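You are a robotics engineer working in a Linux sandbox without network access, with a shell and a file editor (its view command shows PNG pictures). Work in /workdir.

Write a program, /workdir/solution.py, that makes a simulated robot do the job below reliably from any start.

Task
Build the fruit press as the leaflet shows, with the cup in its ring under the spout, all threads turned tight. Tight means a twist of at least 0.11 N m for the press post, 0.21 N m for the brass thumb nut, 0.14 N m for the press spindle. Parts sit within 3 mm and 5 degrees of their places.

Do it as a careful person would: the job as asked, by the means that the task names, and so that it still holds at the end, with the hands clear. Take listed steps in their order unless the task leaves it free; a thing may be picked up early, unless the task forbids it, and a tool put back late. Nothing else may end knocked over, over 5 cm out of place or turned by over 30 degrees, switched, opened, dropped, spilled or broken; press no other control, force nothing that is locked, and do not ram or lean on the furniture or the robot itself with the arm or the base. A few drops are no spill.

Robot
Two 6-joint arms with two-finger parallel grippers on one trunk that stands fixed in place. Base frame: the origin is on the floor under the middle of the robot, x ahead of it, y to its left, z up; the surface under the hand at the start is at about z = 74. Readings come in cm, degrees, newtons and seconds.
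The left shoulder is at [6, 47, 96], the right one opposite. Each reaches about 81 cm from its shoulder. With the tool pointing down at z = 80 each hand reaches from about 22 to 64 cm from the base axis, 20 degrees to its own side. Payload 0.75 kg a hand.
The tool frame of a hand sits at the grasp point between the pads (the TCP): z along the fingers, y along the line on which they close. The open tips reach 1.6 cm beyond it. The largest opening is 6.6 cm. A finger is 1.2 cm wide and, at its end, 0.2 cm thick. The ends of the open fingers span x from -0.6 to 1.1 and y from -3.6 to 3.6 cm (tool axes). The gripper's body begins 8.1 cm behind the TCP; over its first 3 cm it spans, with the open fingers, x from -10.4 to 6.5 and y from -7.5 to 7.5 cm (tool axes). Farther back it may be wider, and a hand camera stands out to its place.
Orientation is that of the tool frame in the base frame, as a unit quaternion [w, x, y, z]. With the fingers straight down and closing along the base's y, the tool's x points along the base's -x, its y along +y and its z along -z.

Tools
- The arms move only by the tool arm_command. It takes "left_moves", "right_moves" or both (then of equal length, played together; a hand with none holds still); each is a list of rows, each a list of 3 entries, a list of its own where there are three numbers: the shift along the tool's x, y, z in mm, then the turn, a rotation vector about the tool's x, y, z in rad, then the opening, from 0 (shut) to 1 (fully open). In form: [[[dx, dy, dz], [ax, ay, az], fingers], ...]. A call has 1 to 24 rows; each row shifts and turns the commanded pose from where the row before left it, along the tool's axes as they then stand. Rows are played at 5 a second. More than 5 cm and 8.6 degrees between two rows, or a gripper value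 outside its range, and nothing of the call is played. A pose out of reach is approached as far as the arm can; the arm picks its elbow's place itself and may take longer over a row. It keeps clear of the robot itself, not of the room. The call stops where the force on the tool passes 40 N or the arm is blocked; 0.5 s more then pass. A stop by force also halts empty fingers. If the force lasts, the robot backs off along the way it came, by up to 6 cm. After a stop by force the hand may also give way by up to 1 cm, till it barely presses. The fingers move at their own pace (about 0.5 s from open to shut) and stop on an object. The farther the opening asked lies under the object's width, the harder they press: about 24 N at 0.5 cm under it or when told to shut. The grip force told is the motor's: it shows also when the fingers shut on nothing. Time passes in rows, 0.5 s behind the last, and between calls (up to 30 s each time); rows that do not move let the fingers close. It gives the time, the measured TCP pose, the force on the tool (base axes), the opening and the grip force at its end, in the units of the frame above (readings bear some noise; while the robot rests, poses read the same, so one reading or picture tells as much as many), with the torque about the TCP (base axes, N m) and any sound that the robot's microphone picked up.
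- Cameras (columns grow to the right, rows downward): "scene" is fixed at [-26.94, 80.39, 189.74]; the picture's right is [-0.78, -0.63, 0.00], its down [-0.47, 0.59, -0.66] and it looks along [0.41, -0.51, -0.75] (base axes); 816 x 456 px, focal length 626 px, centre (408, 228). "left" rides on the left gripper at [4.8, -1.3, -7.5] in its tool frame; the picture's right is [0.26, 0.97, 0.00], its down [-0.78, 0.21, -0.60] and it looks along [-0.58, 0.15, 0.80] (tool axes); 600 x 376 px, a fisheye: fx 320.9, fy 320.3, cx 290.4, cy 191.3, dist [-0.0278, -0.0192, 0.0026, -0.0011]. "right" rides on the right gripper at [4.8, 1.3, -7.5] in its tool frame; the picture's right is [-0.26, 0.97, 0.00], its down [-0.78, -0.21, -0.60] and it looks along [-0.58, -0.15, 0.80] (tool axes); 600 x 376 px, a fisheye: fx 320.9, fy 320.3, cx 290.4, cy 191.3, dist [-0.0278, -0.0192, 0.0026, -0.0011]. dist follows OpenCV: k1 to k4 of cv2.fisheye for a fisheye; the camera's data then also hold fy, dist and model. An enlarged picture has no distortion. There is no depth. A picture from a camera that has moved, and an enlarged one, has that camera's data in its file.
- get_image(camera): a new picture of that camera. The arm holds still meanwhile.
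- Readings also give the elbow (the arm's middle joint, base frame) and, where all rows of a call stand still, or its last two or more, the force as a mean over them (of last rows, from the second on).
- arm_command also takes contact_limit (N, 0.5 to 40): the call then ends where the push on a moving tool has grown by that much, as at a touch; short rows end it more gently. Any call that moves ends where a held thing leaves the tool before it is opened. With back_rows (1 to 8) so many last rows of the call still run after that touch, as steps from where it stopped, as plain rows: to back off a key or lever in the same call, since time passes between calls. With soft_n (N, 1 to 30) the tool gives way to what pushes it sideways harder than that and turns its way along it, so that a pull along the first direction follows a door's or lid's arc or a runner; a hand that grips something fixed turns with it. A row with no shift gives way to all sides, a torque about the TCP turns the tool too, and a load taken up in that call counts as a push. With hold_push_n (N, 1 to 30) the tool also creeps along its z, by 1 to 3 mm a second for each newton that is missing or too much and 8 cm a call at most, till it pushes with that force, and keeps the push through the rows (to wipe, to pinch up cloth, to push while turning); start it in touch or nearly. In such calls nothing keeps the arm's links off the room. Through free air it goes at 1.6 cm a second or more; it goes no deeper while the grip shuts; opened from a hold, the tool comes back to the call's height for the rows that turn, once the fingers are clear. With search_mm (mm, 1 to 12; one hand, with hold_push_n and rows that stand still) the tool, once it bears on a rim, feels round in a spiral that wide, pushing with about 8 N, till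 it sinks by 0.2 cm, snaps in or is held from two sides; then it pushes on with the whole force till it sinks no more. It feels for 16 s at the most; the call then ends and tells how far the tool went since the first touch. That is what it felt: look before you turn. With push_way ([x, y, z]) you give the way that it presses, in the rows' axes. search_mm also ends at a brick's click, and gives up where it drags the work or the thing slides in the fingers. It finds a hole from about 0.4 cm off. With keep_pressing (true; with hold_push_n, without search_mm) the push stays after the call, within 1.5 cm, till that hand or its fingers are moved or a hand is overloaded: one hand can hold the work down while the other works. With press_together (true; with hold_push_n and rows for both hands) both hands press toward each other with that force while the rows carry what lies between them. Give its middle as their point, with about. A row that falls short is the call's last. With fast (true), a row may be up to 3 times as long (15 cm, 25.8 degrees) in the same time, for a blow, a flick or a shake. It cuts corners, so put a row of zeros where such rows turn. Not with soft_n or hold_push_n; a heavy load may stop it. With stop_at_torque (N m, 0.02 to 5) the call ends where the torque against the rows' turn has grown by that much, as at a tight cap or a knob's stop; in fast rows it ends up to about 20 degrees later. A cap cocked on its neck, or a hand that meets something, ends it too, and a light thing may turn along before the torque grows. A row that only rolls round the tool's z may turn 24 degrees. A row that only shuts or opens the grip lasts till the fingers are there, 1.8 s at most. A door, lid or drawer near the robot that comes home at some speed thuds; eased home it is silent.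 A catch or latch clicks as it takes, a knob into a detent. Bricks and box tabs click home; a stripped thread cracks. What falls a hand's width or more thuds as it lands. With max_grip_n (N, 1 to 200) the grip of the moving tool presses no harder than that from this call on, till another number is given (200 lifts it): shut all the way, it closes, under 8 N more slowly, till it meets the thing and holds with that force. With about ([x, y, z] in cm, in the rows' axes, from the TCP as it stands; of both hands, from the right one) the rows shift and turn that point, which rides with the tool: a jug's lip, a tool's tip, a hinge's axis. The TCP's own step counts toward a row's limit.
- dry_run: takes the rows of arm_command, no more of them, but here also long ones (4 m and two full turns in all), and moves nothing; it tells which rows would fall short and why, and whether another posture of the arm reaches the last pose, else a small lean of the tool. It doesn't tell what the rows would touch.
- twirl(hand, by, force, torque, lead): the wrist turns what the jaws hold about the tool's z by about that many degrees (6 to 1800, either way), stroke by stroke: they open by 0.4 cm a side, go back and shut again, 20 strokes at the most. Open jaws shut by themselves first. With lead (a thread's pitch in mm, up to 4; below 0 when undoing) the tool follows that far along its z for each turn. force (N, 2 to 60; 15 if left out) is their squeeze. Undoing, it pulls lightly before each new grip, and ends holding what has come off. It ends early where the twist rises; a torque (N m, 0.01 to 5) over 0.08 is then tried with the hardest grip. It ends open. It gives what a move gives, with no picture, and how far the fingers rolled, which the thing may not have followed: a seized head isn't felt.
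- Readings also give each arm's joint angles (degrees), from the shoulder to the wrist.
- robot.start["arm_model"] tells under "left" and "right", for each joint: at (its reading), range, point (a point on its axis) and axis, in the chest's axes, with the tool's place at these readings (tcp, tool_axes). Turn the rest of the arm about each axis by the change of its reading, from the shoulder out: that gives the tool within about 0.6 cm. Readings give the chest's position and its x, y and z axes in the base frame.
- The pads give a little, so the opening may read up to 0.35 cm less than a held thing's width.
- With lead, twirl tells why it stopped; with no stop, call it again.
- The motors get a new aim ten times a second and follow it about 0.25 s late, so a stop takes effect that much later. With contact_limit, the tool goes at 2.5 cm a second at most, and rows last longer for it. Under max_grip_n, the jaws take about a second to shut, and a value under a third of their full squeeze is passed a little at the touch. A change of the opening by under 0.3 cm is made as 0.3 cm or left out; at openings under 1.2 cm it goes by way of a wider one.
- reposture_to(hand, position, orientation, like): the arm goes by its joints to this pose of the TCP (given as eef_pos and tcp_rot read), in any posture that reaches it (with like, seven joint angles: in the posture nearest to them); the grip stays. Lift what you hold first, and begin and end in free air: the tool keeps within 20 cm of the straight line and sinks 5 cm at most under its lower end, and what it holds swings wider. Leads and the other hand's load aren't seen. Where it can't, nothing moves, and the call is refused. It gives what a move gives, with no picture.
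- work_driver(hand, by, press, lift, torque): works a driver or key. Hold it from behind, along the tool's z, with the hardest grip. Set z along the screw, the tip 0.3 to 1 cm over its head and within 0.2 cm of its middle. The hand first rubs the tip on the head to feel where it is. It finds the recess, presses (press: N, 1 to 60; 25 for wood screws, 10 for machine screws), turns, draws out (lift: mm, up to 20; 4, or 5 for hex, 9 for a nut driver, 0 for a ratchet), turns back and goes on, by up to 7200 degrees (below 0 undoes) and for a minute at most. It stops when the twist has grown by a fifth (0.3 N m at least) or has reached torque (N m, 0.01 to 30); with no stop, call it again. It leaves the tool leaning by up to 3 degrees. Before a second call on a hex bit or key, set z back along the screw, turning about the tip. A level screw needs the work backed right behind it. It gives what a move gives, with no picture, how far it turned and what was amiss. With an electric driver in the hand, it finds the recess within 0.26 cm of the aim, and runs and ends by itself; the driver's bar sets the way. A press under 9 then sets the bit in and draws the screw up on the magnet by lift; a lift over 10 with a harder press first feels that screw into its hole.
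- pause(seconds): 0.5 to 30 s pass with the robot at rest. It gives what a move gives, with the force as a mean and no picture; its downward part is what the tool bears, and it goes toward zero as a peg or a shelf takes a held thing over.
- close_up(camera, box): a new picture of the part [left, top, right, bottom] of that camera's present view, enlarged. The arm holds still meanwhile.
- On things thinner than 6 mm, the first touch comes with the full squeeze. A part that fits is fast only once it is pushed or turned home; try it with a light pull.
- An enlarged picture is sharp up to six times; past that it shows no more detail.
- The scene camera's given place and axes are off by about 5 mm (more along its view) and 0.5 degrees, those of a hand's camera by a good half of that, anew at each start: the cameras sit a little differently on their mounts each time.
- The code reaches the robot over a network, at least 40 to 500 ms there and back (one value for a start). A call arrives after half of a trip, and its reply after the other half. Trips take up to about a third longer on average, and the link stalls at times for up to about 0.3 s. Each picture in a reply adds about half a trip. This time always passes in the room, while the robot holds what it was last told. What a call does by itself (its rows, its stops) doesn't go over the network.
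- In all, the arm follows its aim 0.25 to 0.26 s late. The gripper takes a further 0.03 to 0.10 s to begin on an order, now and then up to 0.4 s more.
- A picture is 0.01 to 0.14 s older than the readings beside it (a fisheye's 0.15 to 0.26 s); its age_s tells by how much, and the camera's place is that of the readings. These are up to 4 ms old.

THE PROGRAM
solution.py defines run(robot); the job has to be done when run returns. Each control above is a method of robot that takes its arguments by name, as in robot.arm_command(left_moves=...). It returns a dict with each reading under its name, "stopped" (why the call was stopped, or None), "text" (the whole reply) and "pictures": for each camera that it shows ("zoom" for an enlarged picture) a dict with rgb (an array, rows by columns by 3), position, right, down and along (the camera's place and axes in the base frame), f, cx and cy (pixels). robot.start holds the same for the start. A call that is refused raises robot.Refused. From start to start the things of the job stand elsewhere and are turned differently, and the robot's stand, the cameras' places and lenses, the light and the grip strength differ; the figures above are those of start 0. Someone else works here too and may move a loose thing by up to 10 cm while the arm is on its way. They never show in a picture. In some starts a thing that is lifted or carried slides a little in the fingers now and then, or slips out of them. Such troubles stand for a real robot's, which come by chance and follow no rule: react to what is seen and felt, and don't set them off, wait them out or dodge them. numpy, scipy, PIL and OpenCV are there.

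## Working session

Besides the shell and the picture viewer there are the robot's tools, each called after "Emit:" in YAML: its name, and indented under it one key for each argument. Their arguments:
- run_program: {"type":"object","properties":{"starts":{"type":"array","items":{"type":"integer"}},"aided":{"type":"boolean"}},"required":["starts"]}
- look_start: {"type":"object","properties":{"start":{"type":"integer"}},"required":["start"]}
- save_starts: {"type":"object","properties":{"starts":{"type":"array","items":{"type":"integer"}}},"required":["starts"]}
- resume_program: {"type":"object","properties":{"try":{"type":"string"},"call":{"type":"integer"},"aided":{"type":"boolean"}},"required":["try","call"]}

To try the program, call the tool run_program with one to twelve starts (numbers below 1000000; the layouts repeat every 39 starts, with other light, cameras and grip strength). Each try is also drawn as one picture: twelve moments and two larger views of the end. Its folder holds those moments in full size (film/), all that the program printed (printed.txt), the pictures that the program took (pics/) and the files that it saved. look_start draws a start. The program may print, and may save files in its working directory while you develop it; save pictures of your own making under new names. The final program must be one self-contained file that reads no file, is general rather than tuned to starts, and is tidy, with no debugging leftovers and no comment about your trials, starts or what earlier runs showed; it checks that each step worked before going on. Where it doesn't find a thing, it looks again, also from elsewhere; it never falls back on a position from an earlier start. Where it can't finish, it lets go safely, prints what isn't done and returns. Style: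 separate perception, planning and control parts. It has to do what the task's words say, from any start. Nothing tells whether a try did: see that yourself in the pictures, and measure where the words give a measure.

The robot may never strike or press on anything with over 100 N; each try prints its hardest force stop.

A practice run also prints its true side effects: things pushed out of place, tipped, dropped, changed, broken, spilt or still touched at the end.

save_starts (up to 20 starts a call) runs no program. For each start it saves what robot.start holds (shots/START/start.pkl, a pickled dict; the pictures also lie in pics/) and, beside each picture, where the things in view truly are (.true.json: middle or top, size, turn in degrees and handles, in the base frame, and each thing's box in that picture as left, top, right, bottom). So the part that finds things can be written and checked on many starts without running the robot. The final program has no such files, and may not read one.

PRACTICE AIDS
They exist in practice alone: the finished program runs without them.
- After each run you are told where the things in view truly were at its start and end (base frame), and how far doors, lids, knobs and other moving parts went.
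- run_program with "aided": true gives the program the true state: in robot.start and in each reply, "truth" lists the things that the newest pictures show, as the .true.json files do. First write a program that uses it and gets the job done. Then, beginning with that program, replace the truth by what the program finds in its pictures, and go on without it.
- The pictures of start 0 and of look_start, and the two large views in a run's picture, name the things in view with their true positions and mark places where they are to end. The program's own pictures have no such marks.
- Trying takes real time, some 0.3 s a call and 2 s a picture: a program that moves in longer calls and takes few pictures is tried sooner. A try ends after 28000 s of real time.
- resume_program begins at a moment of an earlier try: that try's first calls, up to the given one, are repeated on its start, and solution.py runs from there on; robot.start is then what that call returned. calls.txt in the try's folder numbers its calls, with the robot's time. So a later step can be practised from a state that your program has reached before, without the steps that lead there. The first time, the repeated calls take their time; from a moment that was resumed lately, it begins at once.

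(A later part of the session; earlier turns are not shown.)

```bash
cd /workdir; sed -n 1,290p src/h_job.py
```

```text
# ======================================================================================================================
# The job
# ======================================================================================================================

SHORT_STROKE, FIRM_TWIST, CRANK_PUSH = 35, 0.24, 17.0

# Rounds of the first look: where, from the press, each hand's camera looks on its own side, and where the scene's.
SURVEYS = [(((-12, 10), (14, 12), (14, 38), (-8, 46), (-6, 28)), ((28, -25),)),
           (((-14, 22), (4, 18), (22, 26), (6, 52), (-14, 56)), ((0, -42), (0, -10), (0, 22), (0, 50), (28, 10)))]


class Job:
    def __init__(self, robot):
        start = robot.start
        self.robot = robot
        self.calibration = Calibration({hand: inv(tool_reading(start, hand)) @ Picture(start["pictures"][hand]).stated for hand in SIDES})
        self.arms = {}
        self.arms.update({hand: Arm(robot, chain, self.arms) for hand, chain in self.calibration.chains.items()})
        self.world = World(self.calibration)
        self.eyes = Eyes(robot, self.world, self.arms)

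    def other(self, arm):
        return self.arms[other_hand(arm.hand)]

    def space(self, arm, opening=None, without=()):
        """The room that an arm has as things stand."""
        other, load = self.other(arm), arm.load and placed(arm.in_tool, arm.load.shape.solids)
        solids = self.world.obstacles(without) + other.solids + other.load_solids
        return Space(arm.chain, solids, max(arm.width, arm.opening) if opening is None else opening, load)

    def make_room(self, arm, postures):
        """Parks the other arm if it is in the way of some postures."""
        other = self.other(arm)
        if not other.load and Space(arm.chain, other.solids).clearance(postures).min() < 3:
            self.park(other)

    def route(self, arm, joints, margin):
        """A free way to a posture, if possible one that keeps the load upright; or None."""
        space = self.space(arm)
        path = space.route(arm.joints, joints, margin, arm.in_tool[:3, 2]) if arm.load else None
        return space.route(arm.joints, joints, margin) if path is None else path

    def go(self, arm, joints, margin=2.5):
        """Takes an arm to a posture on a free way."""
        if np.isnan(joints).any():
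            raise Stuck(f"the place is out of the {arm.hand} arm's reach")
        if np.abs(joints - arm.joints).max() < 0.01:
            return
        if not arm.in_step:
            arm.get_in_step()
        self.make_room(arm, joints[None])
        path = self.route(arm, joints, margin)
        if path is None and np.abs(joints - parking(arm.hand)).max() > 5:
            self.park(self.other(arm))
            path = self.route(arm, joints, margin)
        if path is None:
            raise Stuck(f"no free way for the {arm.hand} arm")
        if not arm.follow(path, 0.8 if arm.load else 1.0):
            raise Stuck(f"the {arm.hand} arm was stopped on its way")

    def park(self, arm):
        if np.abs(arm.joints - parking(arm.hand)).max() > 5:
            self.go(arm, parking(arm.hand))
            arm.get_in_step()

    def wake(self):
        """Brings both hands over the bench; one that starts by the wall or beyond it first climbs clear of it."""
        sure = self.eyes.overview(self.robot.start)
        for arm in self.arms.values():
            aside = arm.tool[1, 3] - self.world.press[1, 3]
            if aside > 45:
                if aside < 72 and arm.tool[2, 3] < WALL_TOP - 2:
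                    arm.follow(np.linspace(arm.joints, arm.joints + [20, 0, 0, 0, 0, 0], 9), 0.5)
                arm.follow(way_up(arm.chain, arm.joints, WALL_TOP + 9), 0.5)
                arm.follow(np.linspace(arm.joints, np.where([1, 0, 0, 0, 0, 1], parking(arm.hand), arm.joints), 30))
            arm.follow(np.linspace(arm.joints, parking(arm.hand), 30))
            arm.get_in_step()
        if not sure:
            self.eyes.overview(self.robot.get_image(camera="scene"))

    def calibrate(self, arm):
        """Looks at the press from postures that differ as much as they can."""
        hand, calibration = arm.hand, self.calibration
        tried = [arm.joints]
        while len(tried) < 15:
            count = sum(sighting.hand == hand for sighting in calibration.sightings)
            if count >= 7:
                return
            margin = 5.0 if count < 2 else 3.0
            postures, far = viewpoints(self.space(arm), moved(calibration.press, (-2, 0, 5)), (26, 32, 40), margin)
            novelty = norm((postures[:, None] - tried) * [2, 1.5, 1, 0.7, 1, 0.5], axis=2).min(1)
            downward = -arm.chain.tool(postures)[:, 2, 2]
            merit = np.minimum(novelty, 40 + 30 * count) - far - 0.12 * np.abs(postures - arm.joints).max(1)
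            tried.append(postures[(merit + 100 * downward / (1 + count)).argmax()])
            self.go(arm, tried[-1], margin)
            self.eyes.sight_press(hand)
        raise Stuck(f"the {hand} camera does not find the press")

    def look_at(self, arm, target, distances, avoid=()):
        """Moves a camera to look down at a point, if it can from a place that differs from those to avoid."""
        postures, far = viewpoints(self.space(arm), target, distances)
        if len(postures):
            tools = arm.chain.tool(postures)
            merit = -150 * tools[:, 2, 2] - far - 0.15 * np.abs(postures - arm.joints).max(1)
            for place in avoid:
                merit -= 6 * (15 - norm((tools @ arm.chain.mount)[:, :3, 3] - place, axis=1)).clip(0)
            self.go(arm, postures[merit.argmax()])
        return len(postures) > 0

    def survey(self):
        """Calibrates both arms and finds all parts; for those that do not show at once, it looks from other places."""
        world, pictures = self.world, []
        for arm in self.arms.values():
            self.calibrate(arm)
            self.park(arm)
        self.eyes.align_scene()
        for spots, overlooked in SURVEYS:
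            for arm in self.arms.values():
                for x, y in spots:
                    if self.look_at(arm, moved(world.press, (x, y * SIDES[arm.hand], 2)), (40, 46)):
                        pictures.append(self.eyes.scan(arm.hand))
                self.park(arm)
            pictures += [self.eyes.overlook(moved(world.press, (x, y, 0)), 20) for x, y in overlooked]
            for part in world.loose:
                if part.pose is None:
                    world.put(part, self.eyes.search(part, pictures))
            unseen = [part for part in world.loose if part.pose is None and part is not world.leaflet]
            self.pictures = pictures
            if not unseen:
                world.surveyed = True
                return
        raise Stuck(f"the {unseen[0].name} is not found")

    def lost(self, part, sign):
        """Takes note that a part is not where it was thought to be, and gives the trouble to raise."""
        self.world.lose(part, part.pose)
        return Stuck(f"the {part.name} has to be found again: {sign}")

    def find(self, part, target):
        """Looks for a missing part from several places: first about where it was last seen, then all over the bench."""
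        world, near, pictures = self.world, moved(part.last_seen, part.shape.middle), []
        guesses = [frame for frame in (part.last_seen, part.taken_at, world.press @ target.seats[0], world.press @ target.home)
                   if frame is not None and norm(frame[:2, 3] - near[:2]) < 8]
        all_over = [moved(world.press, (x, y * side, 0)) for side in (1, -1) for x, y in SURVEYS[0][0]]
        for spots, about in (([near] * 2, near), ([near], near), (all_over, None)):
            for x, y, _ in spots:
                spot = np.array([x, y, TABLE + 2])
                arm = min(self.arms.values(), key=lambda arm: norm(arm.chain.stand[:3, 3] - spot))
                if self.look_at(arm, spot, (36, 42), [picture.camera[:3, 3] for picture in pictures]):
                    pictures.append(self.eyes.scan(arm.hand))
            seen = self.eyes.search(part, pictures, about, guesses) if pictures else None
            if seen is not None:
                part.last_seen = None
                world.settle(part, seen, target)
                return
        raise Stuck(f"the {part.name} is not found")

    def study(self, part):
        """Measures from two places close by how a part lies on its side, as it may lean on something."""
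        middle, pictures = moved(part.pose, part.shape.middle), []
        arm = min(self.arms.values(), key=lambda arm: norm(arm.chain.stand[:3, 3] - middle))
        for _ in range(2):
            if self.look_at(arm, middle, (17, 20, 24), [picture.camera[:3, 3] for picture in pictures]):
                pictures.append(self.eyes.photograph(arm.hand, moved(part.pose, part.shape.corners), 0.1, [part]))
        for shifts, degrees in ((0.7, 7), (0.3, 4)):
            seen = self.eyes.measure(part, pictures, part.pose, [spread_about(part.pose, pose(middle), shifts, degrees)])
            if seen is None:
                raise self.lost(part, "it no longer lies where it did")
            part.pose = seen

    def close_on(self, arm, part, frame, grip):
        """From a little way back, shuts the fingers on a part that has some pose. Tells whether they hold it."""
        goal = frame @ grip.tool
        arm.line(goal @ shift(z=-1.8), 0.5)
        arm.approach(goal, -1.2 * goal[:3, 2], [(PAD_MIDDLE, 0, 1.0)], 0.2, 4)
        if arm.stopped:
            return False
        error = to_twist(inv(goal) @ arm.tool)
        arm.open_to(0)
        note("closed", part.name, width=arm.width, wanted=grip.width, error=error * [1, 1, 1, 57, 57, 57], grip=self.robot.last[arm.hand + "_gripper_force"])
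        if not -0.45 < arm.width - grip.width < 0.25:
            return False
        arm.load, arm.load_width, arm.in_tool = part, arm.width, inv(grip.tool @ from_twist(error * [1, 0, 1, 0, 1, 0]))
        return True

    def let_go(self, arm):
        arm.load = None
        if not arm.opening:
            arm.open_to(opening_for(arm.width + 0.1, RELEASE_GAP))
        arm.withdraw(2, 0.25)
        arm.withdraw(3, 0.5)

    def lift(self, arm, way):
        """Lifts a load out of its seat. Tells whether it came; one that binds is eased and then pulled straight up."""
        start = arm.tool
        for attempt in range(3):
            if attempt:
                arm.relax()
                arm.push((PAD_MIDDLE, 0, 1.0), (2 + 2 * attempt) * UP)
            arm.line(pose(way) @ start, 0.3, free=False)
            note("lifted", rise=(arm.tool - start)[:3, 3], force=arm.force)
            if (arm.tool - start)[2, 3] > way[2] - 1.2:
                return True
        arm.line(start, 0.3, free=False)
        return False

    def pick_up(self, parts, target):
        """Takes one of some like parts. Gives the arm that holds it."""
        world = self.world
        if lean_of(parts[0].pose) > 20:
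            self.study(parts[0])
        cost, hand, part, variant, grip = plan_pick(world, parts, target)
        if not np.isfinite(cost):
            raise Stuck(f"no hand can grip the {part.name}")
        note("pick", part.name, hand, cost=cost, width=grip.width, at=moved(grip.tool, (PAD_MIDDLE, 0, 1)), tilt=180 - lean_of(part.pose @ variant @ grip.tool))
        arm = self.arms[hand]
        arm.opening = opening_for(grip.width, TAKING_GAP)
        self.go(arm, arm.chain.joints_for(part.pose @ variant @ grip.tool @ shift(z=-5)))
        if not self.eyes.locate(hand, part):
            raise self.lost(part, "it is no longer where it was")
        if not self.close_on(arm, part, part.pose @ variant, grip):
            raise self.lost(part, "the fingers missed it")
        part.taken_at, in_press = part.pose, inv(world.press) @ part.pose
        world.take_out(part, None)
        by_seat = norm((in_press - target.seats[0])[:3, 3]) < 2.5
        if not self.lift(arm, world.press[:3, :3] @ target.way_out(in_press) if by_seat else LIFT * UP):
            part.pose = arm.load_pose
            self.let_go(arm)
            raise Stuck(f"the {part.name} binds in its seat")
        return arm

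    def hand_over(self, giver, target):
        """Passes a load to the other hand. Tells whether there is a way to do that."""
        taker, part, world = self.other(giver), giver.load, self.world
        costs = putting_costs(taker.chain, world.obstacles(), part.shape, part.shape.grips, target.within(world.press)).min((1, 2))
        met = meeting(giver.chain, taker.chain, giver.grip, part.shape, np.where(costs < AWKWARD - 1, costs, np.inf), world.obstacles())
        if not met:
            return False
        _, posture, grip = met
        note("hand over", part.name, cost=met[0], at=moved(grip.tool, (PAD_MIDDLE, 0, 1)))
        self.go(giver, posture)
        self.eyes.measure_load(giver, [self.eyes.photograph(giver.hand, moved(giver.load_pose, part.shape.corners))])
        taker.opening = opening_for(grip.width, TAKING_GAP)
        self.go(taker, taker.chain.joints_for(giver.load_pose @ grip.tool @ shift(z=-5)))
        seen = self.eyes.locate_load(taker, giver)
        if seen is None or not self.close_on(taker, part, seen, grip):
            raise Stuck(f"the {taker.hand} hand does not get hold of the {part.name}")
        self.let_go(giver)
        self.park(giver)
        return True

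    def set_down(self, arm, target=None):
        """Puts a load on a free spot, from where a target can be served if one is given."""
        part = arm.load
        spot = plan_rest(self.world, arm.chain, part, arm.grip, target)
        if spot is None:
            raise Stuck(f"there is no place to set the {part.name} down")
        note("set down", part.name, at=(inv(self.world.press) @ spot)[:3, 3])
        self.go(arm, arm.chain.joints_for(shift(z=LIFT) @ spot @ inv(arm.in_tool)))
        arm.line(shift(z=-0.4) @ spot @ inv(arm.in_tool), 0.25, free=False)
        arm.relax()
        part.pose = pose((*arm.load_pose[:2, 3], spot[2, 3]), spot[:3, :3])
        self.let_go(arm)

    def choose_seat(self, arm, target):
        """The seat at which a hand can best let go of its load, turning the load's frame to suit; or None."""
        shape, world = arm.load.shape, self.world
        costs = putting_costs(arm.chain, world.obstacles(), shape, [arm.grip], target.within(world.press))[0]
        seat, way = np.unravel_index(costs.argmin(), costs.shape)
        note("seat", target.name, cost=costs.min(), seat=seat)
        if costs.min() > AWKWARD:
            return None
        arm.in_tool = arm.in_tool @ inv(shape.symmetries[way])
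        return target.seats[seat]

    def attend(self, arm, joints, frame, shape, avoid=()):
        """Before a hand goes to a posture, brings the other one's camera to watch a part that will then have a pose."""
        other, world = self.other(arm), self.world
        coming = arm.chain.solids(joints, arm.width)
        points = moved(frame, shape.corners + (shape.middle - shape.corners) * [0, 0, 0.1])
        points = np.vstack([points, *[points[points[:, 2] < points[:, 2].mean()]] * 2])
        space = Space(other.chain, world.obstacles() + arm.solids + arm.load_solids + coming + placed(frame, shape.solids))
        posture = side_view(space, other.joints, points, world.part_solids() + coming, arm.chain.camera(joints)[:3, 3],
                            arm.chain.tool(joints)[:3, 1], avoid)
        if posture is not None:
            self.go(other, posture)

    def look_at_seat(self, shape, *frames):
        points = np.vstack([moved(frame, shape.corners) for frame in frames])
        return [self.eyes.at_press(hand, points) for hand in SIDES]
```

```bash
cd /workdir; sed -n 291,560p src/h_job.py
```

```text
    def aim(self, arm, target, seat, avoid):
        """Brings a load to hover by its seat and measures it from two sides. Tells whether it hangs about as thought."""
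        shape, press, thought = arm.load.shape, self.world.press, arm.in_tool
        hover = press @ pose(target.way_out(seat)) @ seat
        posture = arm.chain.joints_for(hover @ inv(thought))
        self.attend(arm, posture, hover, shape, avoid)
        self.go(arm, posture)
        seen = self.eyes.measure_load(arm, self.look_at_seat(shape, arm.load_pose, press @ seat))
        return seen and gap_between(thought, arm.in_tool)[1] < 7

    def put_in(self, arm, target, seat):
        """Feeds a load into its seat. Tells whether it went in; if not, it is drawn out again."""
        press, corners, floor = self.world.press, arm.load.shape.corners, seat[2, 3]

        def tool_at(height):
            return press @ shift(z=height - floor) @ seat @ inv(arm.in_tool)

        def height():
            return (inv(press) @ arm.load_pose)[2, 3]

        lead = seat @ standing(0, 0, -0.3, -np.linspace(0, target.lead_in, 10)[1:])
        if target.lead_in:
            self.make_room(arm, arm.chain.joints_for(press @ lead @ inv(arm.in_tool)))
        if height() > target.mouth + 2:
            arm.line(tool_at(target.mouth + 1.1), 0.3)
        above = 0.3 if target.thread else 0.05
        foot = moved(arm.in_tool, corners[corners[:, 2] < 0.5])
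        arm.approach(tool_at(target.mouth + above), 0.8 * UP, foot, target.play, loose=UP, sunk=above + 0.35)
        lag, entered = np.clip(height() - target.mouth - above, 0, 0.8), max(target.mouth - 0.3, (target.mouth + floor) / 2)
        for goal in (target.mouth - 0.75, floor - 0.25, floor - 0.7):
            if goal < target.mouth - 0.7:
                arm.line(tool_at(goal - lag) @ arm.bias, 0.22, free=False)
                note("pushed", goal=goal - floor, lag=lag, at=to_twist(inv(press @ seat) @ arm.load_pose) * [1, 1, 1, 57, 57, 57], force=arm.force)
                if height() > entered or height() < floor + 0.15:
                    break
        if not target.seats[0][2, 3] - 0.35 < height() < min(floor + 0.3, entered):
            arm.line(tool_at(target.mouth + target.hover[2]), 0.25, free=False)
            return False
        if target.lead_in:
            arm.venture(press @ shift(z=-lag) @ lead @ inv(arm.in_tool) @ arm.bias, 0.35, free=False)
            note("led in", at=to_twist(inv(press @ seat) @ arm.load_pose) * [1, 1, 1, 57, 57, 57], force=arm.force, torque=arm.torque)
        return True

    def slide_in(self, arm, target, seat):
        """Sets a load down short of its seat and slides it there. Tells whether it got there; if not, it is drawn back."""
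        press = self.world.press
        goal, back = press @ shift(z=-0.1) @ seat @ inv(arm.in_tool), press[:3, :3] @ (target.hover * [1, 1, 0])
        arm.line(pose(back) @ goal, 0.25, free=False)
        arm.line(pose(back / 3) @ goal, 0.25, free=False)
        off = arm.approach(goal, back / 3, [arm.in_tool[:3, 3]], target.play, loose=UP)
        note("slid", at=to_twist(inv(self.world.press @ seat) @ arm.load_pose) * [1, 1, 1, 57, 57, 57], force=arm.force)
        if off > 0.2:
            arm.line(pose(back) @ goal, 0.25, free=False)
        return off <= 0.2

    def inspect(self, arm, part, doubt):
        """Measures a part that this hand has let go of in the press, and checks that it sits in its place."""
        world, target = self.world, part.target
        for attempt in range(2):
            self.attend(arm, arm.joints, part.pose, part.shape, [self.other(arm).eye] * attempt)
            pictures = self.look_at_seat(part.shape, part.pose)
            seen = self.eyes.measure(part, pictures, world.press @ part.seat, [doubt, 9 * doubt])
            if seen is not None:
                note("placed", part.name, off=to_twist(inv(world.press @ part.seat) @ seen) * [1, 1, 1, 57, 57, 57], at=(inv(world.press) @ seen)[:3, 3], yaw=yaw_of(inv(world.press) @ seen))
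            if seen is not None and (attempt or target.holds(part.shape, inv(world.press) @ seen)):
                world.settle(part, seen, target)
                if not part.target:
                    raise Stuck(f"the {part.name} does not sit in its place")
                return
        raise self.lost(part, "it is not seen in its place")

    def fit_part(self, shape, target):
        """Brings a part of some shape into its seat."""
        eyes = []
        for attempt in range(8):
            arm = next((arm for arm in self.arms.values() if arm.load), None) or self.pick_up(self.world.supply(shape), target)
            part, seat = arm.load, self.choose_seat(arm, target)
            if seat is None or len(eyes) == 4:
                if len(eyes) == 4 or not self.hand_over(arm, target):
                    self.set_down(arm, target)
                eyes = []
            elif self.aim(arm, target, seat, eyes[attempt % 2:]) and (self.slide_in if target.hover[0] else self.put_in)(arm, target, seat):
                arm.relax()
                yaw = yaw_of(inv(self.world.press) @ arm.load_pose)
                self.world.build_in(part, standing(*seat[:3, 3], yaw) if target.thread else target.home, target)
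                self.let_go(arm)
                self.inspect(arm, part, spread([0.1, 0.1, 0.3], [2, 2, 3]))
                return
            else:
                eyes.append(self.other(arm).eye)
        raise Stuck(f"the {target.name} does not go in")

    def stroke(self, arm, sweep, part, degrees, steps=1, **options):
        """Grips a part, turns it by up to some degrees, and swings back open.

        Gives the turn, and the greatest twist at the ends of the steps in which it was made."""
        thread, bearings = part.target.thread, sweep.bearings[:1 + round(degrees / 5)]
        frames = self.world.press @ part.seat @ shift(z=thread.pitch * (bearings - bearings[0]) / 360)
        tools, twists = sweep.tools(frames, bearings), []
        arm.open_to(0)
        if not -0.45 < arm.width - thread.hold.width < 0.25:
            raise self.lost(part, "the fingers that were to turn it missed it")
        for piece in np.array_split(tools[1:], min(steps, len(tools) - 1)):
            through = arm.trace(piece, 1.3 if degrees > SHORT_STROKE else 0.7, free=False, **options)
            twists.append(arm.torque[2])
            if not through:
                break
        reached = gap_between(tools, arm.tool)[1].argmin()
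        note("stroke", turned=bearings[0] - bearings[reached], width=arm.width, twist=np.array(twists), off=to_twist(inv(tools[reached]) @ arm.tool)[:3], true=tr(self.robot, 'press post' if thread is POST_THREAD else 'brass thumb nut'))
        arm.opening = opening_for(thread.hold.width, SWEEP_GAP)
        if not through or steps > 1:
            arm.open_to(arm.opening)
        if not through:
            arm.get_in_step()
        arm.trace(sweep.tools(frames[reached], bearings[reached::-1]), 1.3)
        return bearings[0] - bearings[reached], max(twists)

    def screw_home(self, part, target):
        """Turns a post or a nut, which sits on its thread, down till it is tight.

        Long strokes take it most of the way. In short ones the fingers, which hold more than the twist that is asked
        for, slip on it without being thrown off. The last stroke goes in steps, to read the twist."""
        thread, world, home = target.thread, self.world, target.home
        ends = [world.press @ target.seats[0], world.press @ home]
        sweeps = [plan_sweep(arm.chain, world.obstacles([part]), ends, thread.hold) for arm in self.arms.values()]
        if not any(sweeps):
            raise Stuck(f"no hand can turn the {target.name}")
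        sweep = max(sweep for sweep in sweeps if sweep)
        arm = self.arms[sweep.hand]
        note("sweep", sweep.hand, tilt=sweep.tilt, span=np.ptp(sweep.bearings))

        def seat_with(left):
            return home @ shift(z=thread.pitch * left / 360)

        for attempt in range(4):
            left = np.clip(360 * (part.seat[2, 3] - home[2, 3]) / thread.pitch, 0, 360 * thread.turns)
            long_strokes = attempt < 2 and left > 450
            self.make_room(arm, arm.chain.joints_for(sweep.tools(ends[0], sweep.bearings)))
            arm.opening = opening_for(thread.hold.width, SWEEP_GAP)
            world.build_in(part, seat_with(left), target)
            first = sweep.tools(part.pose, sweep.bearings[0])
            self.go(arm, arm.chain.joints_for(first @ shift(z=-2)))
            arm.line(first, 0.4)
            due, twists = left - 240 if long_strokes else min(1.3 * left + 120, 700), [0, 0]
            while due > 20 and min(twists[-2:]) < FIRM_TWIST:
                if long_strokes:
                    turned, twist = self.stroke(arm, sweep, part, due, stop_at_torque=0.27)
                    due = due if turned > min(due, np.ptp(sweep.bearings)) - 30 else 0
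                else:
                    turned, twist = self.stroke(arm, sweep, part, SHORT_STROKE)
                due, left, twists = due - max(turned, 20), max(0, left - turned), twists + [twist]
                world.build_in(part, seat_with(left), target)
            twist = 0 if long_strokes else self.stroke(arm, sweep, part, SHORT_STROKE, 7)[1]
            self.let_go(arm)
            self.inspect(arm, part, spread([0.03, 0.03, 0.3], [0.2, 0.2, 2]))
            if part.seat[2, 3] - home[2, 3] < 0.06 and twist > 1.25 * thread.twist:
                return
        raise Stuck(f"the {target.name} does not get tight")

    def lean_on(self, arm, crank, foot, lag):
        """Pushes ever harder on a bar that lags by some degrees. Tells whether it stands firm."""
        start, angle = arm.tool, crank.angle_of(arm.tool, foot)
        for beyond in np.arange(math.radians(lag) * crank.RADIUS + 0.3, 3.5, 0.35):
            if -arm.force @ crank.way_at(angle) > CRANK_PUSH or arm.stopped or crank.angle_of(arm.tool, foot) > angle + 25:
                break
            arm.line(pose(beyond * (crank.way_at(angle) - 0.1 * UP)) @ start, 0.35, free=False)
            note("lean", beyond=beyond, went=crank.angle_of(arm.tool, foot) - angle, up=(arm.tool - start)[2, 3], F=-arm.force @ crank.way_at(angle), force=arm.force, radius=norm((moved(arm.tool, crank.finger) - foot)[:2]))
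        firm = -arm.force @ crank.way_at(angle) > CRANK_PUSH
        arm.relax()
        return firm

    def push_round(self, arm, crank, foot, start, step):
        """Makes one stroke of a crank, in steps of some degrees. Tells whether the bar has stood firm."""
        for angle in np.arange(start, crank.span, step):
            goal = min(angle + step, crank.span)
            arm.trace(crank.tools(foot, np.linspace(angle, goal, 4)[1:]), 0.35, free=False)
            reached = crank.angle_of(arm.tool, foot)
            note("push", angle=int(reached), lag=goal - reached, up=(arm.tool - crank.tools(foot, goal))[2, 3], F=-arm.force @ crank.way_at(reached))
            if goal - reached > 16 or -arm.force @ crank.way_at(reached) > CRANK_PUSH or arm.stopped:
                return self.lean_on(arm, crank, foot, goal - reached)
        return False

    def crank_home(self, part, target):
        """Pushes the spindle's bar round, half a turn at a time, till the spindle bears hard on the ram."""
        world, pitch = self.world, target.thread.pitch
        ends = [(world.press @ seat)[:3, 3] for seat in (target.seats[0], target.home)]
        cranks = [plan_crank(arm.chain, world.obstacles([part]), *ends) for arm in self.arms.values()]
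        if not any(cranks):
            raise Stuck(f"no hand can turn the {target.name}")
        crank = max(crank for crank in cranks if crank)
        arm = self.arms[crank.hand]
        note("crank", crank)
        for _ in range(2 * target.thread.turns + 6):
            arm.opening, foot = 0, part.pose[:3, 3]
            start = crank.entry(arm.chain, part.pose)[0]
            bar = start + (crank.first - yaw_of(part.pose) - start) % 180
            self.make_room(arm, arm.chain.joints_for(crank.tools(foot, np.linspace(start, crank.span, 6))))
            self.go(arm, arm.chain.joints_for(crank.HOP @ crank.tools(foot, start)), 1.0)
            arm.line(crank.tools(foot, start), 0.4, free=False)
            firm = self.push_round(arm, crank, foot, start, 10 if part.seat[2, 3] < target.home[2, 3] + 0.5 else 30)
            reached = crank.angle_of(arm.tool, foot)
            if not arm.in_step:
                arm.get_in_step()
            arm.line(crank.tools(foot, reached - 8), 0.35, free=False)
            arm.line(crank.HOP @ crank.tools(foot, reached - 8), 0.4)
            turned = max(0, reached + crank.AHEAD - bar)
            world.build_in(part, part.seat @ standing(0, 0, -pitch * turned / 360, -turned), target)
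            self.inspect(arm, part, spread([0.05, 0.05, 0.12], [0.7, 0.7, 10]))
            if firm and part.seat[2, 3] < target.home[2, 3] + 0.3:
                arm.opening = FULL_OPENING / 2
                return
        raise Stuck(f"the {target.name} does not get tight")

    def install(self, shape, target):
        """Does one step of the leaflet, or what is left of it."""
        for part in self.world.missing:
            self.find(part, target)
        if not self.world.seated(target):
            self.fit_part(shape, target)
        if target.thread:
            (self.screw_home if target.thread.hold else self.crank_home)(self.world.seated(target), target)

    def free_hands(self):
        """After some trouble, takes the push off both arms and draws empty hands back from what they are at."""
        for arm in self.arms.values():
            if not arm.in_step:
                arm.get_in_step()
            if not arm.load and (not arm.opening or self.space(arm).clearance(arm.joints[None])[0] < 1):
                arm.relax()
                self.let_go(arm)

    def persist(self, work, *details, attempts=6):
        """Does some work, and after each trouble gets the hands free and takes it up again."""
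        for attempt in range(attempts):
            try:
                if attempt:
                    self.free_hands()
                return work(*details)
            except (Stuck, self.robot.Refused) as trouble:
                if isinstance(trouble, Slipped):
                    self.world.lose(trouble.part, trouble.frame)
                if attempt == attempts - 1:
                    raise Stuck(trouble) from trouble
                print(f"Again: {trouble}.")
                note("trouble", trouble)

    def stand_clear(self):
        """Sets down whatever a hand still holds and takes both hands away from the press."""
        for arm in self.arms.values():
            if arm.load:
                self.set_down(arm)
        for arm in self.arms.values():
            self.park(arm)


def run(robot):
    job, steps = Job(robot), list(STEPS)
    try:
        job.persist(job.wake, attempts=2)
        job.persist(job.survey, attempts=3)
        while steps:
            job.persist(job.install, *steps[0])
            steps.pop(0)
    except Stuck as trouble:
        print(f"Not done, since {trouble}: {', '.join(target.name for _, target in steps)}.")
    try:
        job.persist(job.stand_clear, attempts=3)
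    except Stuck as trouble:
        print(f"The hands are not clear of the work, since {trouble}.")
```

```bash
cd /workdir; cat dev/e30.py dev/e31.py dev/harness.py dev/ed.py dev/use.sh dev/lib.py
```

```text
import traceback
def tr(robot,name):
    if 'truth' not in robot.last: return None
    o=[o for o in true_things(robot.last) if o['name']==name]
    return (o[0]['centre'],o[0]['yaw'],o[0]['tilt']) if o else None
_run,_install,_survey=run,Job.install,Job.survey
def _timed(f,name):
    def g(job,*a):
        t=job.robot.t; n=name(*a)
        try: f(job,*a)
        except Exception as e:
            print('\n FAIL',n,job.robot.n,end=' '); save_state(job,'stuck'+n)
            if not isinstance(e,(Stuck,job.robot.Refused)): print(traceback.format_exc()[-1100:])
            raise
        print(n,'%d'%(job.robot.t-t),end='; '); save_state(job,n); note('DONE',n)
    return g
Job.install=_timed(_install,lambda s,t:t.name.replace('stave at ','s').replace(' degrees','').replace(' ',''))
Job.survey=_timed(_survey,lambda:'survey')
def run(robot):
    NOTE['robot']=robot=Logged(robot); t0=time.process_time()
    _run(robot); print('\ncalls',robot.n,'cpu %d'%(time.process_time()-t0))
DROP_LAYOUTS=set(eval(open('/workdir/dev/drop_layouts.txt').read()))
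def layout_of(start):
    LAY=pickle.load(open('/workdir/dev/layouts.pkl','rb')); things=true_things(start)
    def d(L): return sum(min(norm(np.subtract(o['centre'],p['centre'])) for p in L) for o in things)
    return min(LAY,key=lambda s:d(LAY[s]))
DROP={'armed':False,'rng':None,'n':0}
_follow=Arm.follow
def _dropping(arm,path,pace=1.0,free=True,**o):
    if DROP['armed'] and arm.load and free and pace==0.8 and len(path)>6:
        DROP['armed']=False; f=DROP['rng'].uniform(0.08,0.8)
        _follow(arm,path[:max(2,int(f*len(path)))],pace,free); p=arm.load_pose
        note('DROP',arm.load.name,f=f,at=p[:3,3]); DROP['n']=arm.robot.n
        arm.open_to(min(6.6,arm.width+1.0)); arm.open_to(0)
        return _follow(arm,path[int(f*len(path)):],pace,free)
    return _follow(arm,path,pace,free,**o)
def drop_run(robot):
    Arm.follow=_dropping; DROP['rng']=np.random.default_rng(int(abs(robot.start['left_wrist_force'][0])*1000+abs(robot.start['right_wrist_force'][1])*70))
    job=Job(robot); W=job.world
    job.persist(job.wake,attempts=2); job.persist(job.survey,attempts=3)
    def fit(shape,target):
        for part in W.missing: job.find(part,target)
        if not W.seated(target): job.fit_part(shape,target)
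    def trial(shape,target):
        for part in W.missing: job.find(part,target)
        arm=next((a for a in job.arms.values() if a.load),None) or job.pick_up(W.supply(shape),target)
        if DROP['armed']: job.go(arm,arm.chain.joints_for(shift(0,0,0)@pose((*(arm.tool[:2,3]*.5+W.press[:2,3]*.5+[-4,0]),100),arm.tool[:3,:3])))
        job.set_down(arm)
    plan=[(fit,*s) for s in STEPS[:5]]+[(fit,*STEPS[k]) for k in (11,12,13)]+[(trial,*STEPS[k]) for k in (10,14,15,17,18)]
    for work,shape,target in plan:
        if robot.t>2500: break
        DROP['armed']=True; t=robot.t; n=target.name.replace('stave at ','s').replace(' degrees','').replace(' ','')
        try:
            job.persist(work,shape,target,attempts=5); print(n,'%d'%(robot.t-t),end='; '); note('DONE',n)
        except Exception as e:
            print('\n FAIL',n,robot.n,e); note('FAIL',n,e); save_state(job,'stuck'+n); DROP['armed']=False
            if not isinstance(e,Stuck): print(traceback.format_exc()[-700:])
            try: job.persist(job.stand_clear,attempts=2)
            except Exception as e:
                print('no clear',e)
                for a in job.arms.values():
                    if a.load: W.parts.remove(a.load); a.load=None; a.open_to(6)
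            for part in list(W.parts):
                if part.last_seen is not None or (part.shape is shape and not part.rack and shape in (STAVE,POST)):
                    part.last_seen=None; part.shape=part.shape.joined([]); 
                    if part.pose is None: W.parts.remove(part)
    job.persist(job.stand_clear,attempts=2)
_full=run
def run(robot):
    if 'truth' in robot.start and layout_of(robot.start) in DROP_LAYOUTS:
        NOTE['robot']=robot=Logged(robot); drop_run(robot); print('\ncalls',robot.n)
    else: _full(robot)
"""dev: logging proxy. exec'd after the src modules."""
import pickle,time,os,glob,json
class Logged:
    def __init__(s,robot,base=0):
        s.__dict__.update(_r=robot,calls=[],start=robot.start,Refused=robot.Refused,base=base,t=robot.start.get('t',0),last=robot.start)
    def __getattr__(s,name):
        if name.startswith('_'): raise AttributeError(name)
        f=getattr(s._r,name)
        def call(**kw):
            r=f(**kw); e={k:v for k,v in r.items() if k!='pictures'}
            e['pictures']={c:{**p,'rgb':cv2.imencode('.png',p['rgb'],[cv2.IMWRITE_PNG_COMPRESSION,1])[1]} for c,p in (r.get('pictures') or {}).items()}
            s.calls.append(name); s.t=r.get('t',s.t); s.last=r
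            with open('calls.pkl','ab') as o: pickle.dump((name,kw,e),o)
            if r.get('stopped'): print(' STOP',s.n,r['stopped'].split('): ')[-1].replace('the force on the tool passed its limit at','F').replace('the ','')[:22],end='; ')
            if r.get('heard'): print(' HEARD',s.n,r['heard'],end='; ')
            return r
        return call
    @property
    def n(s): return s.base+len(s.calls)
def read_calls(folder):
    out=[]
    with open(folder+'/calls.pkl','rb') as f:
        while True:
            try: out.append(pickle.load(f))
            except EOFError: return out
def unpack(e): return {**e,'pictures':{c:{**p,'rgb':cv2.imdecode(p['rgb'],1)} for c,p in e['pictures'].items()}}
NOTE={'robot':None,'k':0,'save':True,'all':False}
def note(*words,show=None,quiet=False,**values):
    r=NOTE['robot']; f=lambda v:('%.2f'%v if isinstance(v,float) else str(v.round(2) if isinstance(v,np.ndarray) else v))
    line=f"[{r.n if r else ''}] "+' '.join(map(str,words))+' '+' '.join(k+'='+f(v) for k,v in values.items())
    if show is not None and NOTE['save']:
        NOTE['k']+=1; os.makedirs('show',exist_ok=True); pic=show[0]; im=pic.rgb.copy()
        for shape,frame in zip(show[1::2],show[2::2]):
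            P=shape.outline(moved(inv(frame),pic.camera[:3,3]))[0]; P=P[pic.shows(frame,P,shape.solids)]
            for u in pic.pixels(moved(inv(pic.camera)@frame,P)): cv2.circle(im,tuple(np.round(u*16).astype(int).tolist()),14,(0,255,255),-1,cv2.LINE_AA,4)
        cv2.drawContours(im,cv2.findContours(pic.covered,cv2.RETR_EXTERNAL,cv2.CHAIN_APPROX_SIMPLE)[0],-1,(255,0,255),1)
        cv2.imwrite('show/%04d_%s.jpg'%(r.n if r else NOTE['k'],'_'.join(map(str,words)).replace(' ','')),im[...,::-1],[cv2.IMWRITE_JPEG_QUALITY,88])
    if NOTE['save']:
        with open('notes.txt','a') as o: o.write(line+'\n')
    if NOTE['all']: print(line)
def save_state(job,name):
    r=job.robot
    class P(pickle.Pickler):
        def persistent_id(s,o):
            if o is r: return 'robot'
            if isinstance(o,Zoom): return 'zoom'
            for k,v in globals().items():
                if isinstance(v,Shape) and v is o: return k
            if isinstance(o,Target):
                for k,(_,t) in enumerate(STEPS):
                    if t is o: return k
        def reducer_override(s,o):
            if type(o).__name__ in ('Job','Arm','World','Eyes','Part','Calibration','Chain'): return (dict,(),None,None,iter({**o.__dict__,'__cls':type(o).__name__}.items()))
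            if isinstance(o,Picture) and o is not job.eyes.scene: return (type(None),())
            if isinstance(o,Picture): return (dict,(),None,None,iter({'__cls':'Picture',**{k:getattr(o,k) for k in ('stated','focal','centre','size')}}.items()))
            if isinstance(o,tuple) and hasattr(o,'_fields'): return (dict,([('__nt',type(o).__name__),('v',list(o))],))
            return NotImplemented
    os.makedirs('state',exist_ok=True)
    with open(f'state/{r.n}_{name}.pkl','wb') as f: P(f).dump(job)
def load_state(path,robot):
    class U(pickle.Unpickler):
        def persistent_load(s,k): return STEPS[k][1] if isinstance(k,int) else robot if k=='robot' else Zoom(pickle.load(open('/workdir/shots/0/start.pkl','rb'))['pictures']['left']) if k=='zoom' else globals()[k]
    memo={}
    def fix(o):
        if id(o) in memo: return memo[id(o)]
        if isinstance(o,dict) and '__cls' in o:
            n=memo[id(o)]=object.__new__(globals()[o['__cls']]); n.__dict__.update({k:fix(v) for k,v in o.items() if k!='__cls'}); return n
        if isinstance(o,dict) and '__nt' in o: return globals()[o['__nt']](*map(fix,o['v']))
        if isinstance(o,dict): n=memo[id(o)]={}; n.update({k:fix(v) for k,v in o.items()}); return n
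        if isinstance(o,list): n=memo[id(o)]=[]; n.extend(map(fix,o)); return n
        return o
    root=U(open(path,'rb')).load(); return fix(root)
def true_things(reply):
    t=reply['truth']; t=t.get('scene',t) if isinstance(t,dict) else t
    return t['things'] if isinstance(t,dict) else t
def put_truth(W,things):
    by={}
    for o in things: by.setdefault(o['name'],[]).append(o)
    for name,p in (('basket hoop',W.hoop),('pressing ram',W.ram),('press yoke',W.yoke),('enamel juice cup',W.cup)):
        if name in by: o=by[name][0]; W.put(p,standing(*o['centre'][:2],74,o['yaw']+(0 if name!='basket hoop' else 0)))
    if len(by.get('oak stave',[]))==10: W.put(W.stave_rack,standing(*np.mean([o['centre'] for o in by['oak stave']],0)[:2],74,by['oak stave'][0]['yaw']))
    if 'press post' in by: o=by['press post'][0]; W.put(W.post_rack,standing(*o['centre'][:2],74,o['yaw'])@shift(10.5))
def pack_picture(p):
    d={k:v for k,v in p.__dict__.items() if k not in('light','colours','rgb','covered','loads')}
    return d,cv2.imencode('.png',p.rgb,[cv2.IMWRITE_PNG_COMPRESSION,1])[1],cv2.imencode('.png',p.covered)[1]
def unpack_picture(t):
    p=object.__new__(Picture); p.__dict__.update(t[0]); p.rgb=cv2.imdecode(t[1],1); p.covered=cv2.imdecode(t[2],0)
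    p.light=cv2.GaussianBlur((p.rgb/np.float32(128))**np.float32(2.2),(0,0),0.8); return p
def dump_case(tag,pictures,**kw):
    if NOTE['save']:
        os.makedirs('cases',exist_ok=True); r=NOTE['robot']
        pickle.dump(dict(kw,pictures=[pack_picture(p) for p in pictures]),open('cases/%04d_%s.pkl'%(r.n,tag.replace(' ','')),'wb'))
def load_case(path):
    c=pickle.load(open(path,'rb')); c['pictures']=[unpack_picture(t) for t in c['pictures']]; return c
_measure=Eyes.measure
def _dumping_measure(s,part,pictures,guess,*a,**k):
    out=_measure(s,part,pictures,guess,*a,**k); arm=[x for x in s.arms.values() if x.load is part]
    dump_case(('held_' if arm else 'placed_')+part.name,pictures,guess=guess,args=a,out=out,tool=arm[0].tool if arm else None,press=s.world.press); return out
Eyes.measure=_dumping_measure
class Replay:
    class Refused(Exception): pass
    class End(Exception): pass
    def __init__(s,folder,n): s.log=read_calls(folder); s.n=n; s.last=unpack(s.log[n-1][2]); s.start=s.last
    def __getattr__(s,name):
        if name.startswith('_'): raise AttributeError(name)
        def call(**kw):
            if s.n>=len(s.log) or s.log[s.n][0]!=name: raise s.End(f'{s.n} {name}')
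            s.n+=1; s.last=unpack(s.log[s.n-1][2]); return s.last
        return call
def replay(folder,state):
    path=glob.glob(folder+'/state/'+state+'*')[0]
    r=NOTE['robot']=Replay(folder,int(os.path.basename(path).split('_')[0])); return r,load_state(path,r)
def sub(path,old,new,count=1):
    path='/workdir/src/'+path.removesuffix('.py')+'.py' if '/' not in path else path
    s=open(path).read(); assert s.count(old)>=1,(path,old); assert count!=1 or s.count(old)==1,(path,old,s.count(old)); open(path,'w').write(s.replace(old,new))
def cut(path,first,last,new):
    """replace from marker first up to (not incl.) marker last (None = end)"""
    path='/workdir/src/'+path.removesuffix('.py')+'.py' if '/' not in path else path
    s=open(path).read(); a=s.index(first); b=len(s) if last is None else s.index(last,a); open(path,'w').write(s[:a]+new+s[b:])
#!/bin/bash
# dev solution.py = src + harness + given experiment files
cd /workdir; cat src/*.py dev/harness.py "$@" > solution.py; echo "np.set_printoptions(suppress=True,linewidth=200,precision=2)" >> solution.py; python dev/lint.py solution.py
"""dev: loads the src modules into one namespace, plus drawing helpers"""
import glob,sys,pickle,json,time
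sys.path.insert(0,'/workdir/tools')
for _f in sorted(glob.glob('/workdir/src/*.py')): exec(compile(open(_f).read(),_f,'exec'))
from mont import mont
np.set_printoptions(suppress=True,linewidth=200,precision=2)
def load(s): return pickle.load(open(f'/workdir/shots/{s}/start.pkl','rb'))
def truth(s,cam='scene'): return json.load(open(glob.glob(f'/workdir/shots/{s}/pics/*{cam}.true.json')[0]))
def draw(pic,items,s=1.0,colour=(0,255,255),crop=None):
    im=cv2.resize(pic.rgb,None,fx=s,fy=s,interpolation=cv2.INTER_CUBIC); allu=[]
    for shape,frame in items:
        P=shape.outline(moved(inv(frame),pic.camera[:3,3]))[0]; P=P[pic.shows(frame,P,shape.solids)]
        for u in (pic.pixels(moved(inv(pic.camera)@frame,P))+0.5)*s-0.5:
            cv2.circle(im,tuple(np.round(u*16).astype(int)),12,colour,-1,cv2.LINE_AA,4); allu.append(u)
    cs,_=cv2.findContours(cv2.resize(pic.covered,None,fx=s,fy=s),cv2.RETR_EXTERNAL,cv2.CHAIN_APPROX_SIMPLE); cv2.drawContours(im,cs,-1,(255,0,255),1)
    if crop and allu:
        c=np.mean([np.min(allu,0),np.max(allu,0)],0); im=cv2.getRectSubPix(im,(crop,crop),tuple(map(float,np.round(c)+.5*(1-crop%2))))
    return im
exec(open('/workdir/dev/harness.py').read())
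def run_pictures(folder,cal,upto=10**9):
    out=[]
    for i,(n,kw,e) in enumerate(read_calls(folder)[:upto]):
        if 'left_joint angles' in e: last=e
        if n=='close_up' and kw['camera'] in SIDES:
            h=kw['camera']; p=Picture(unpack(e)['pictures']['zoom']); p.hand,p.joints,p.n,p.reply=h,joint_reading(last,h),i+1,last
            p.camera=cal.chains[h].camera(p.joints); p.robot_solids=[]; p.anchored=None; p.loads=[]
            for sign in (1,-1): p.cover(moved(inv(cal.chains[h].mount), finger_corners(last[h+'_gripper_width'], sign, (1.7, -4.4, -5.6))), 0.012 * p.focal)
            out.append(p)
    return out

def calibrated(name):
    mounts,press,S=pickle.load(open('/workdir/dev/sight2.pkl','rb'))[name]; cal=Calibration(mounts); cal.expect(press[:2,3],2)
    for s in S: cal.add(*s[:4])
    return cal
```

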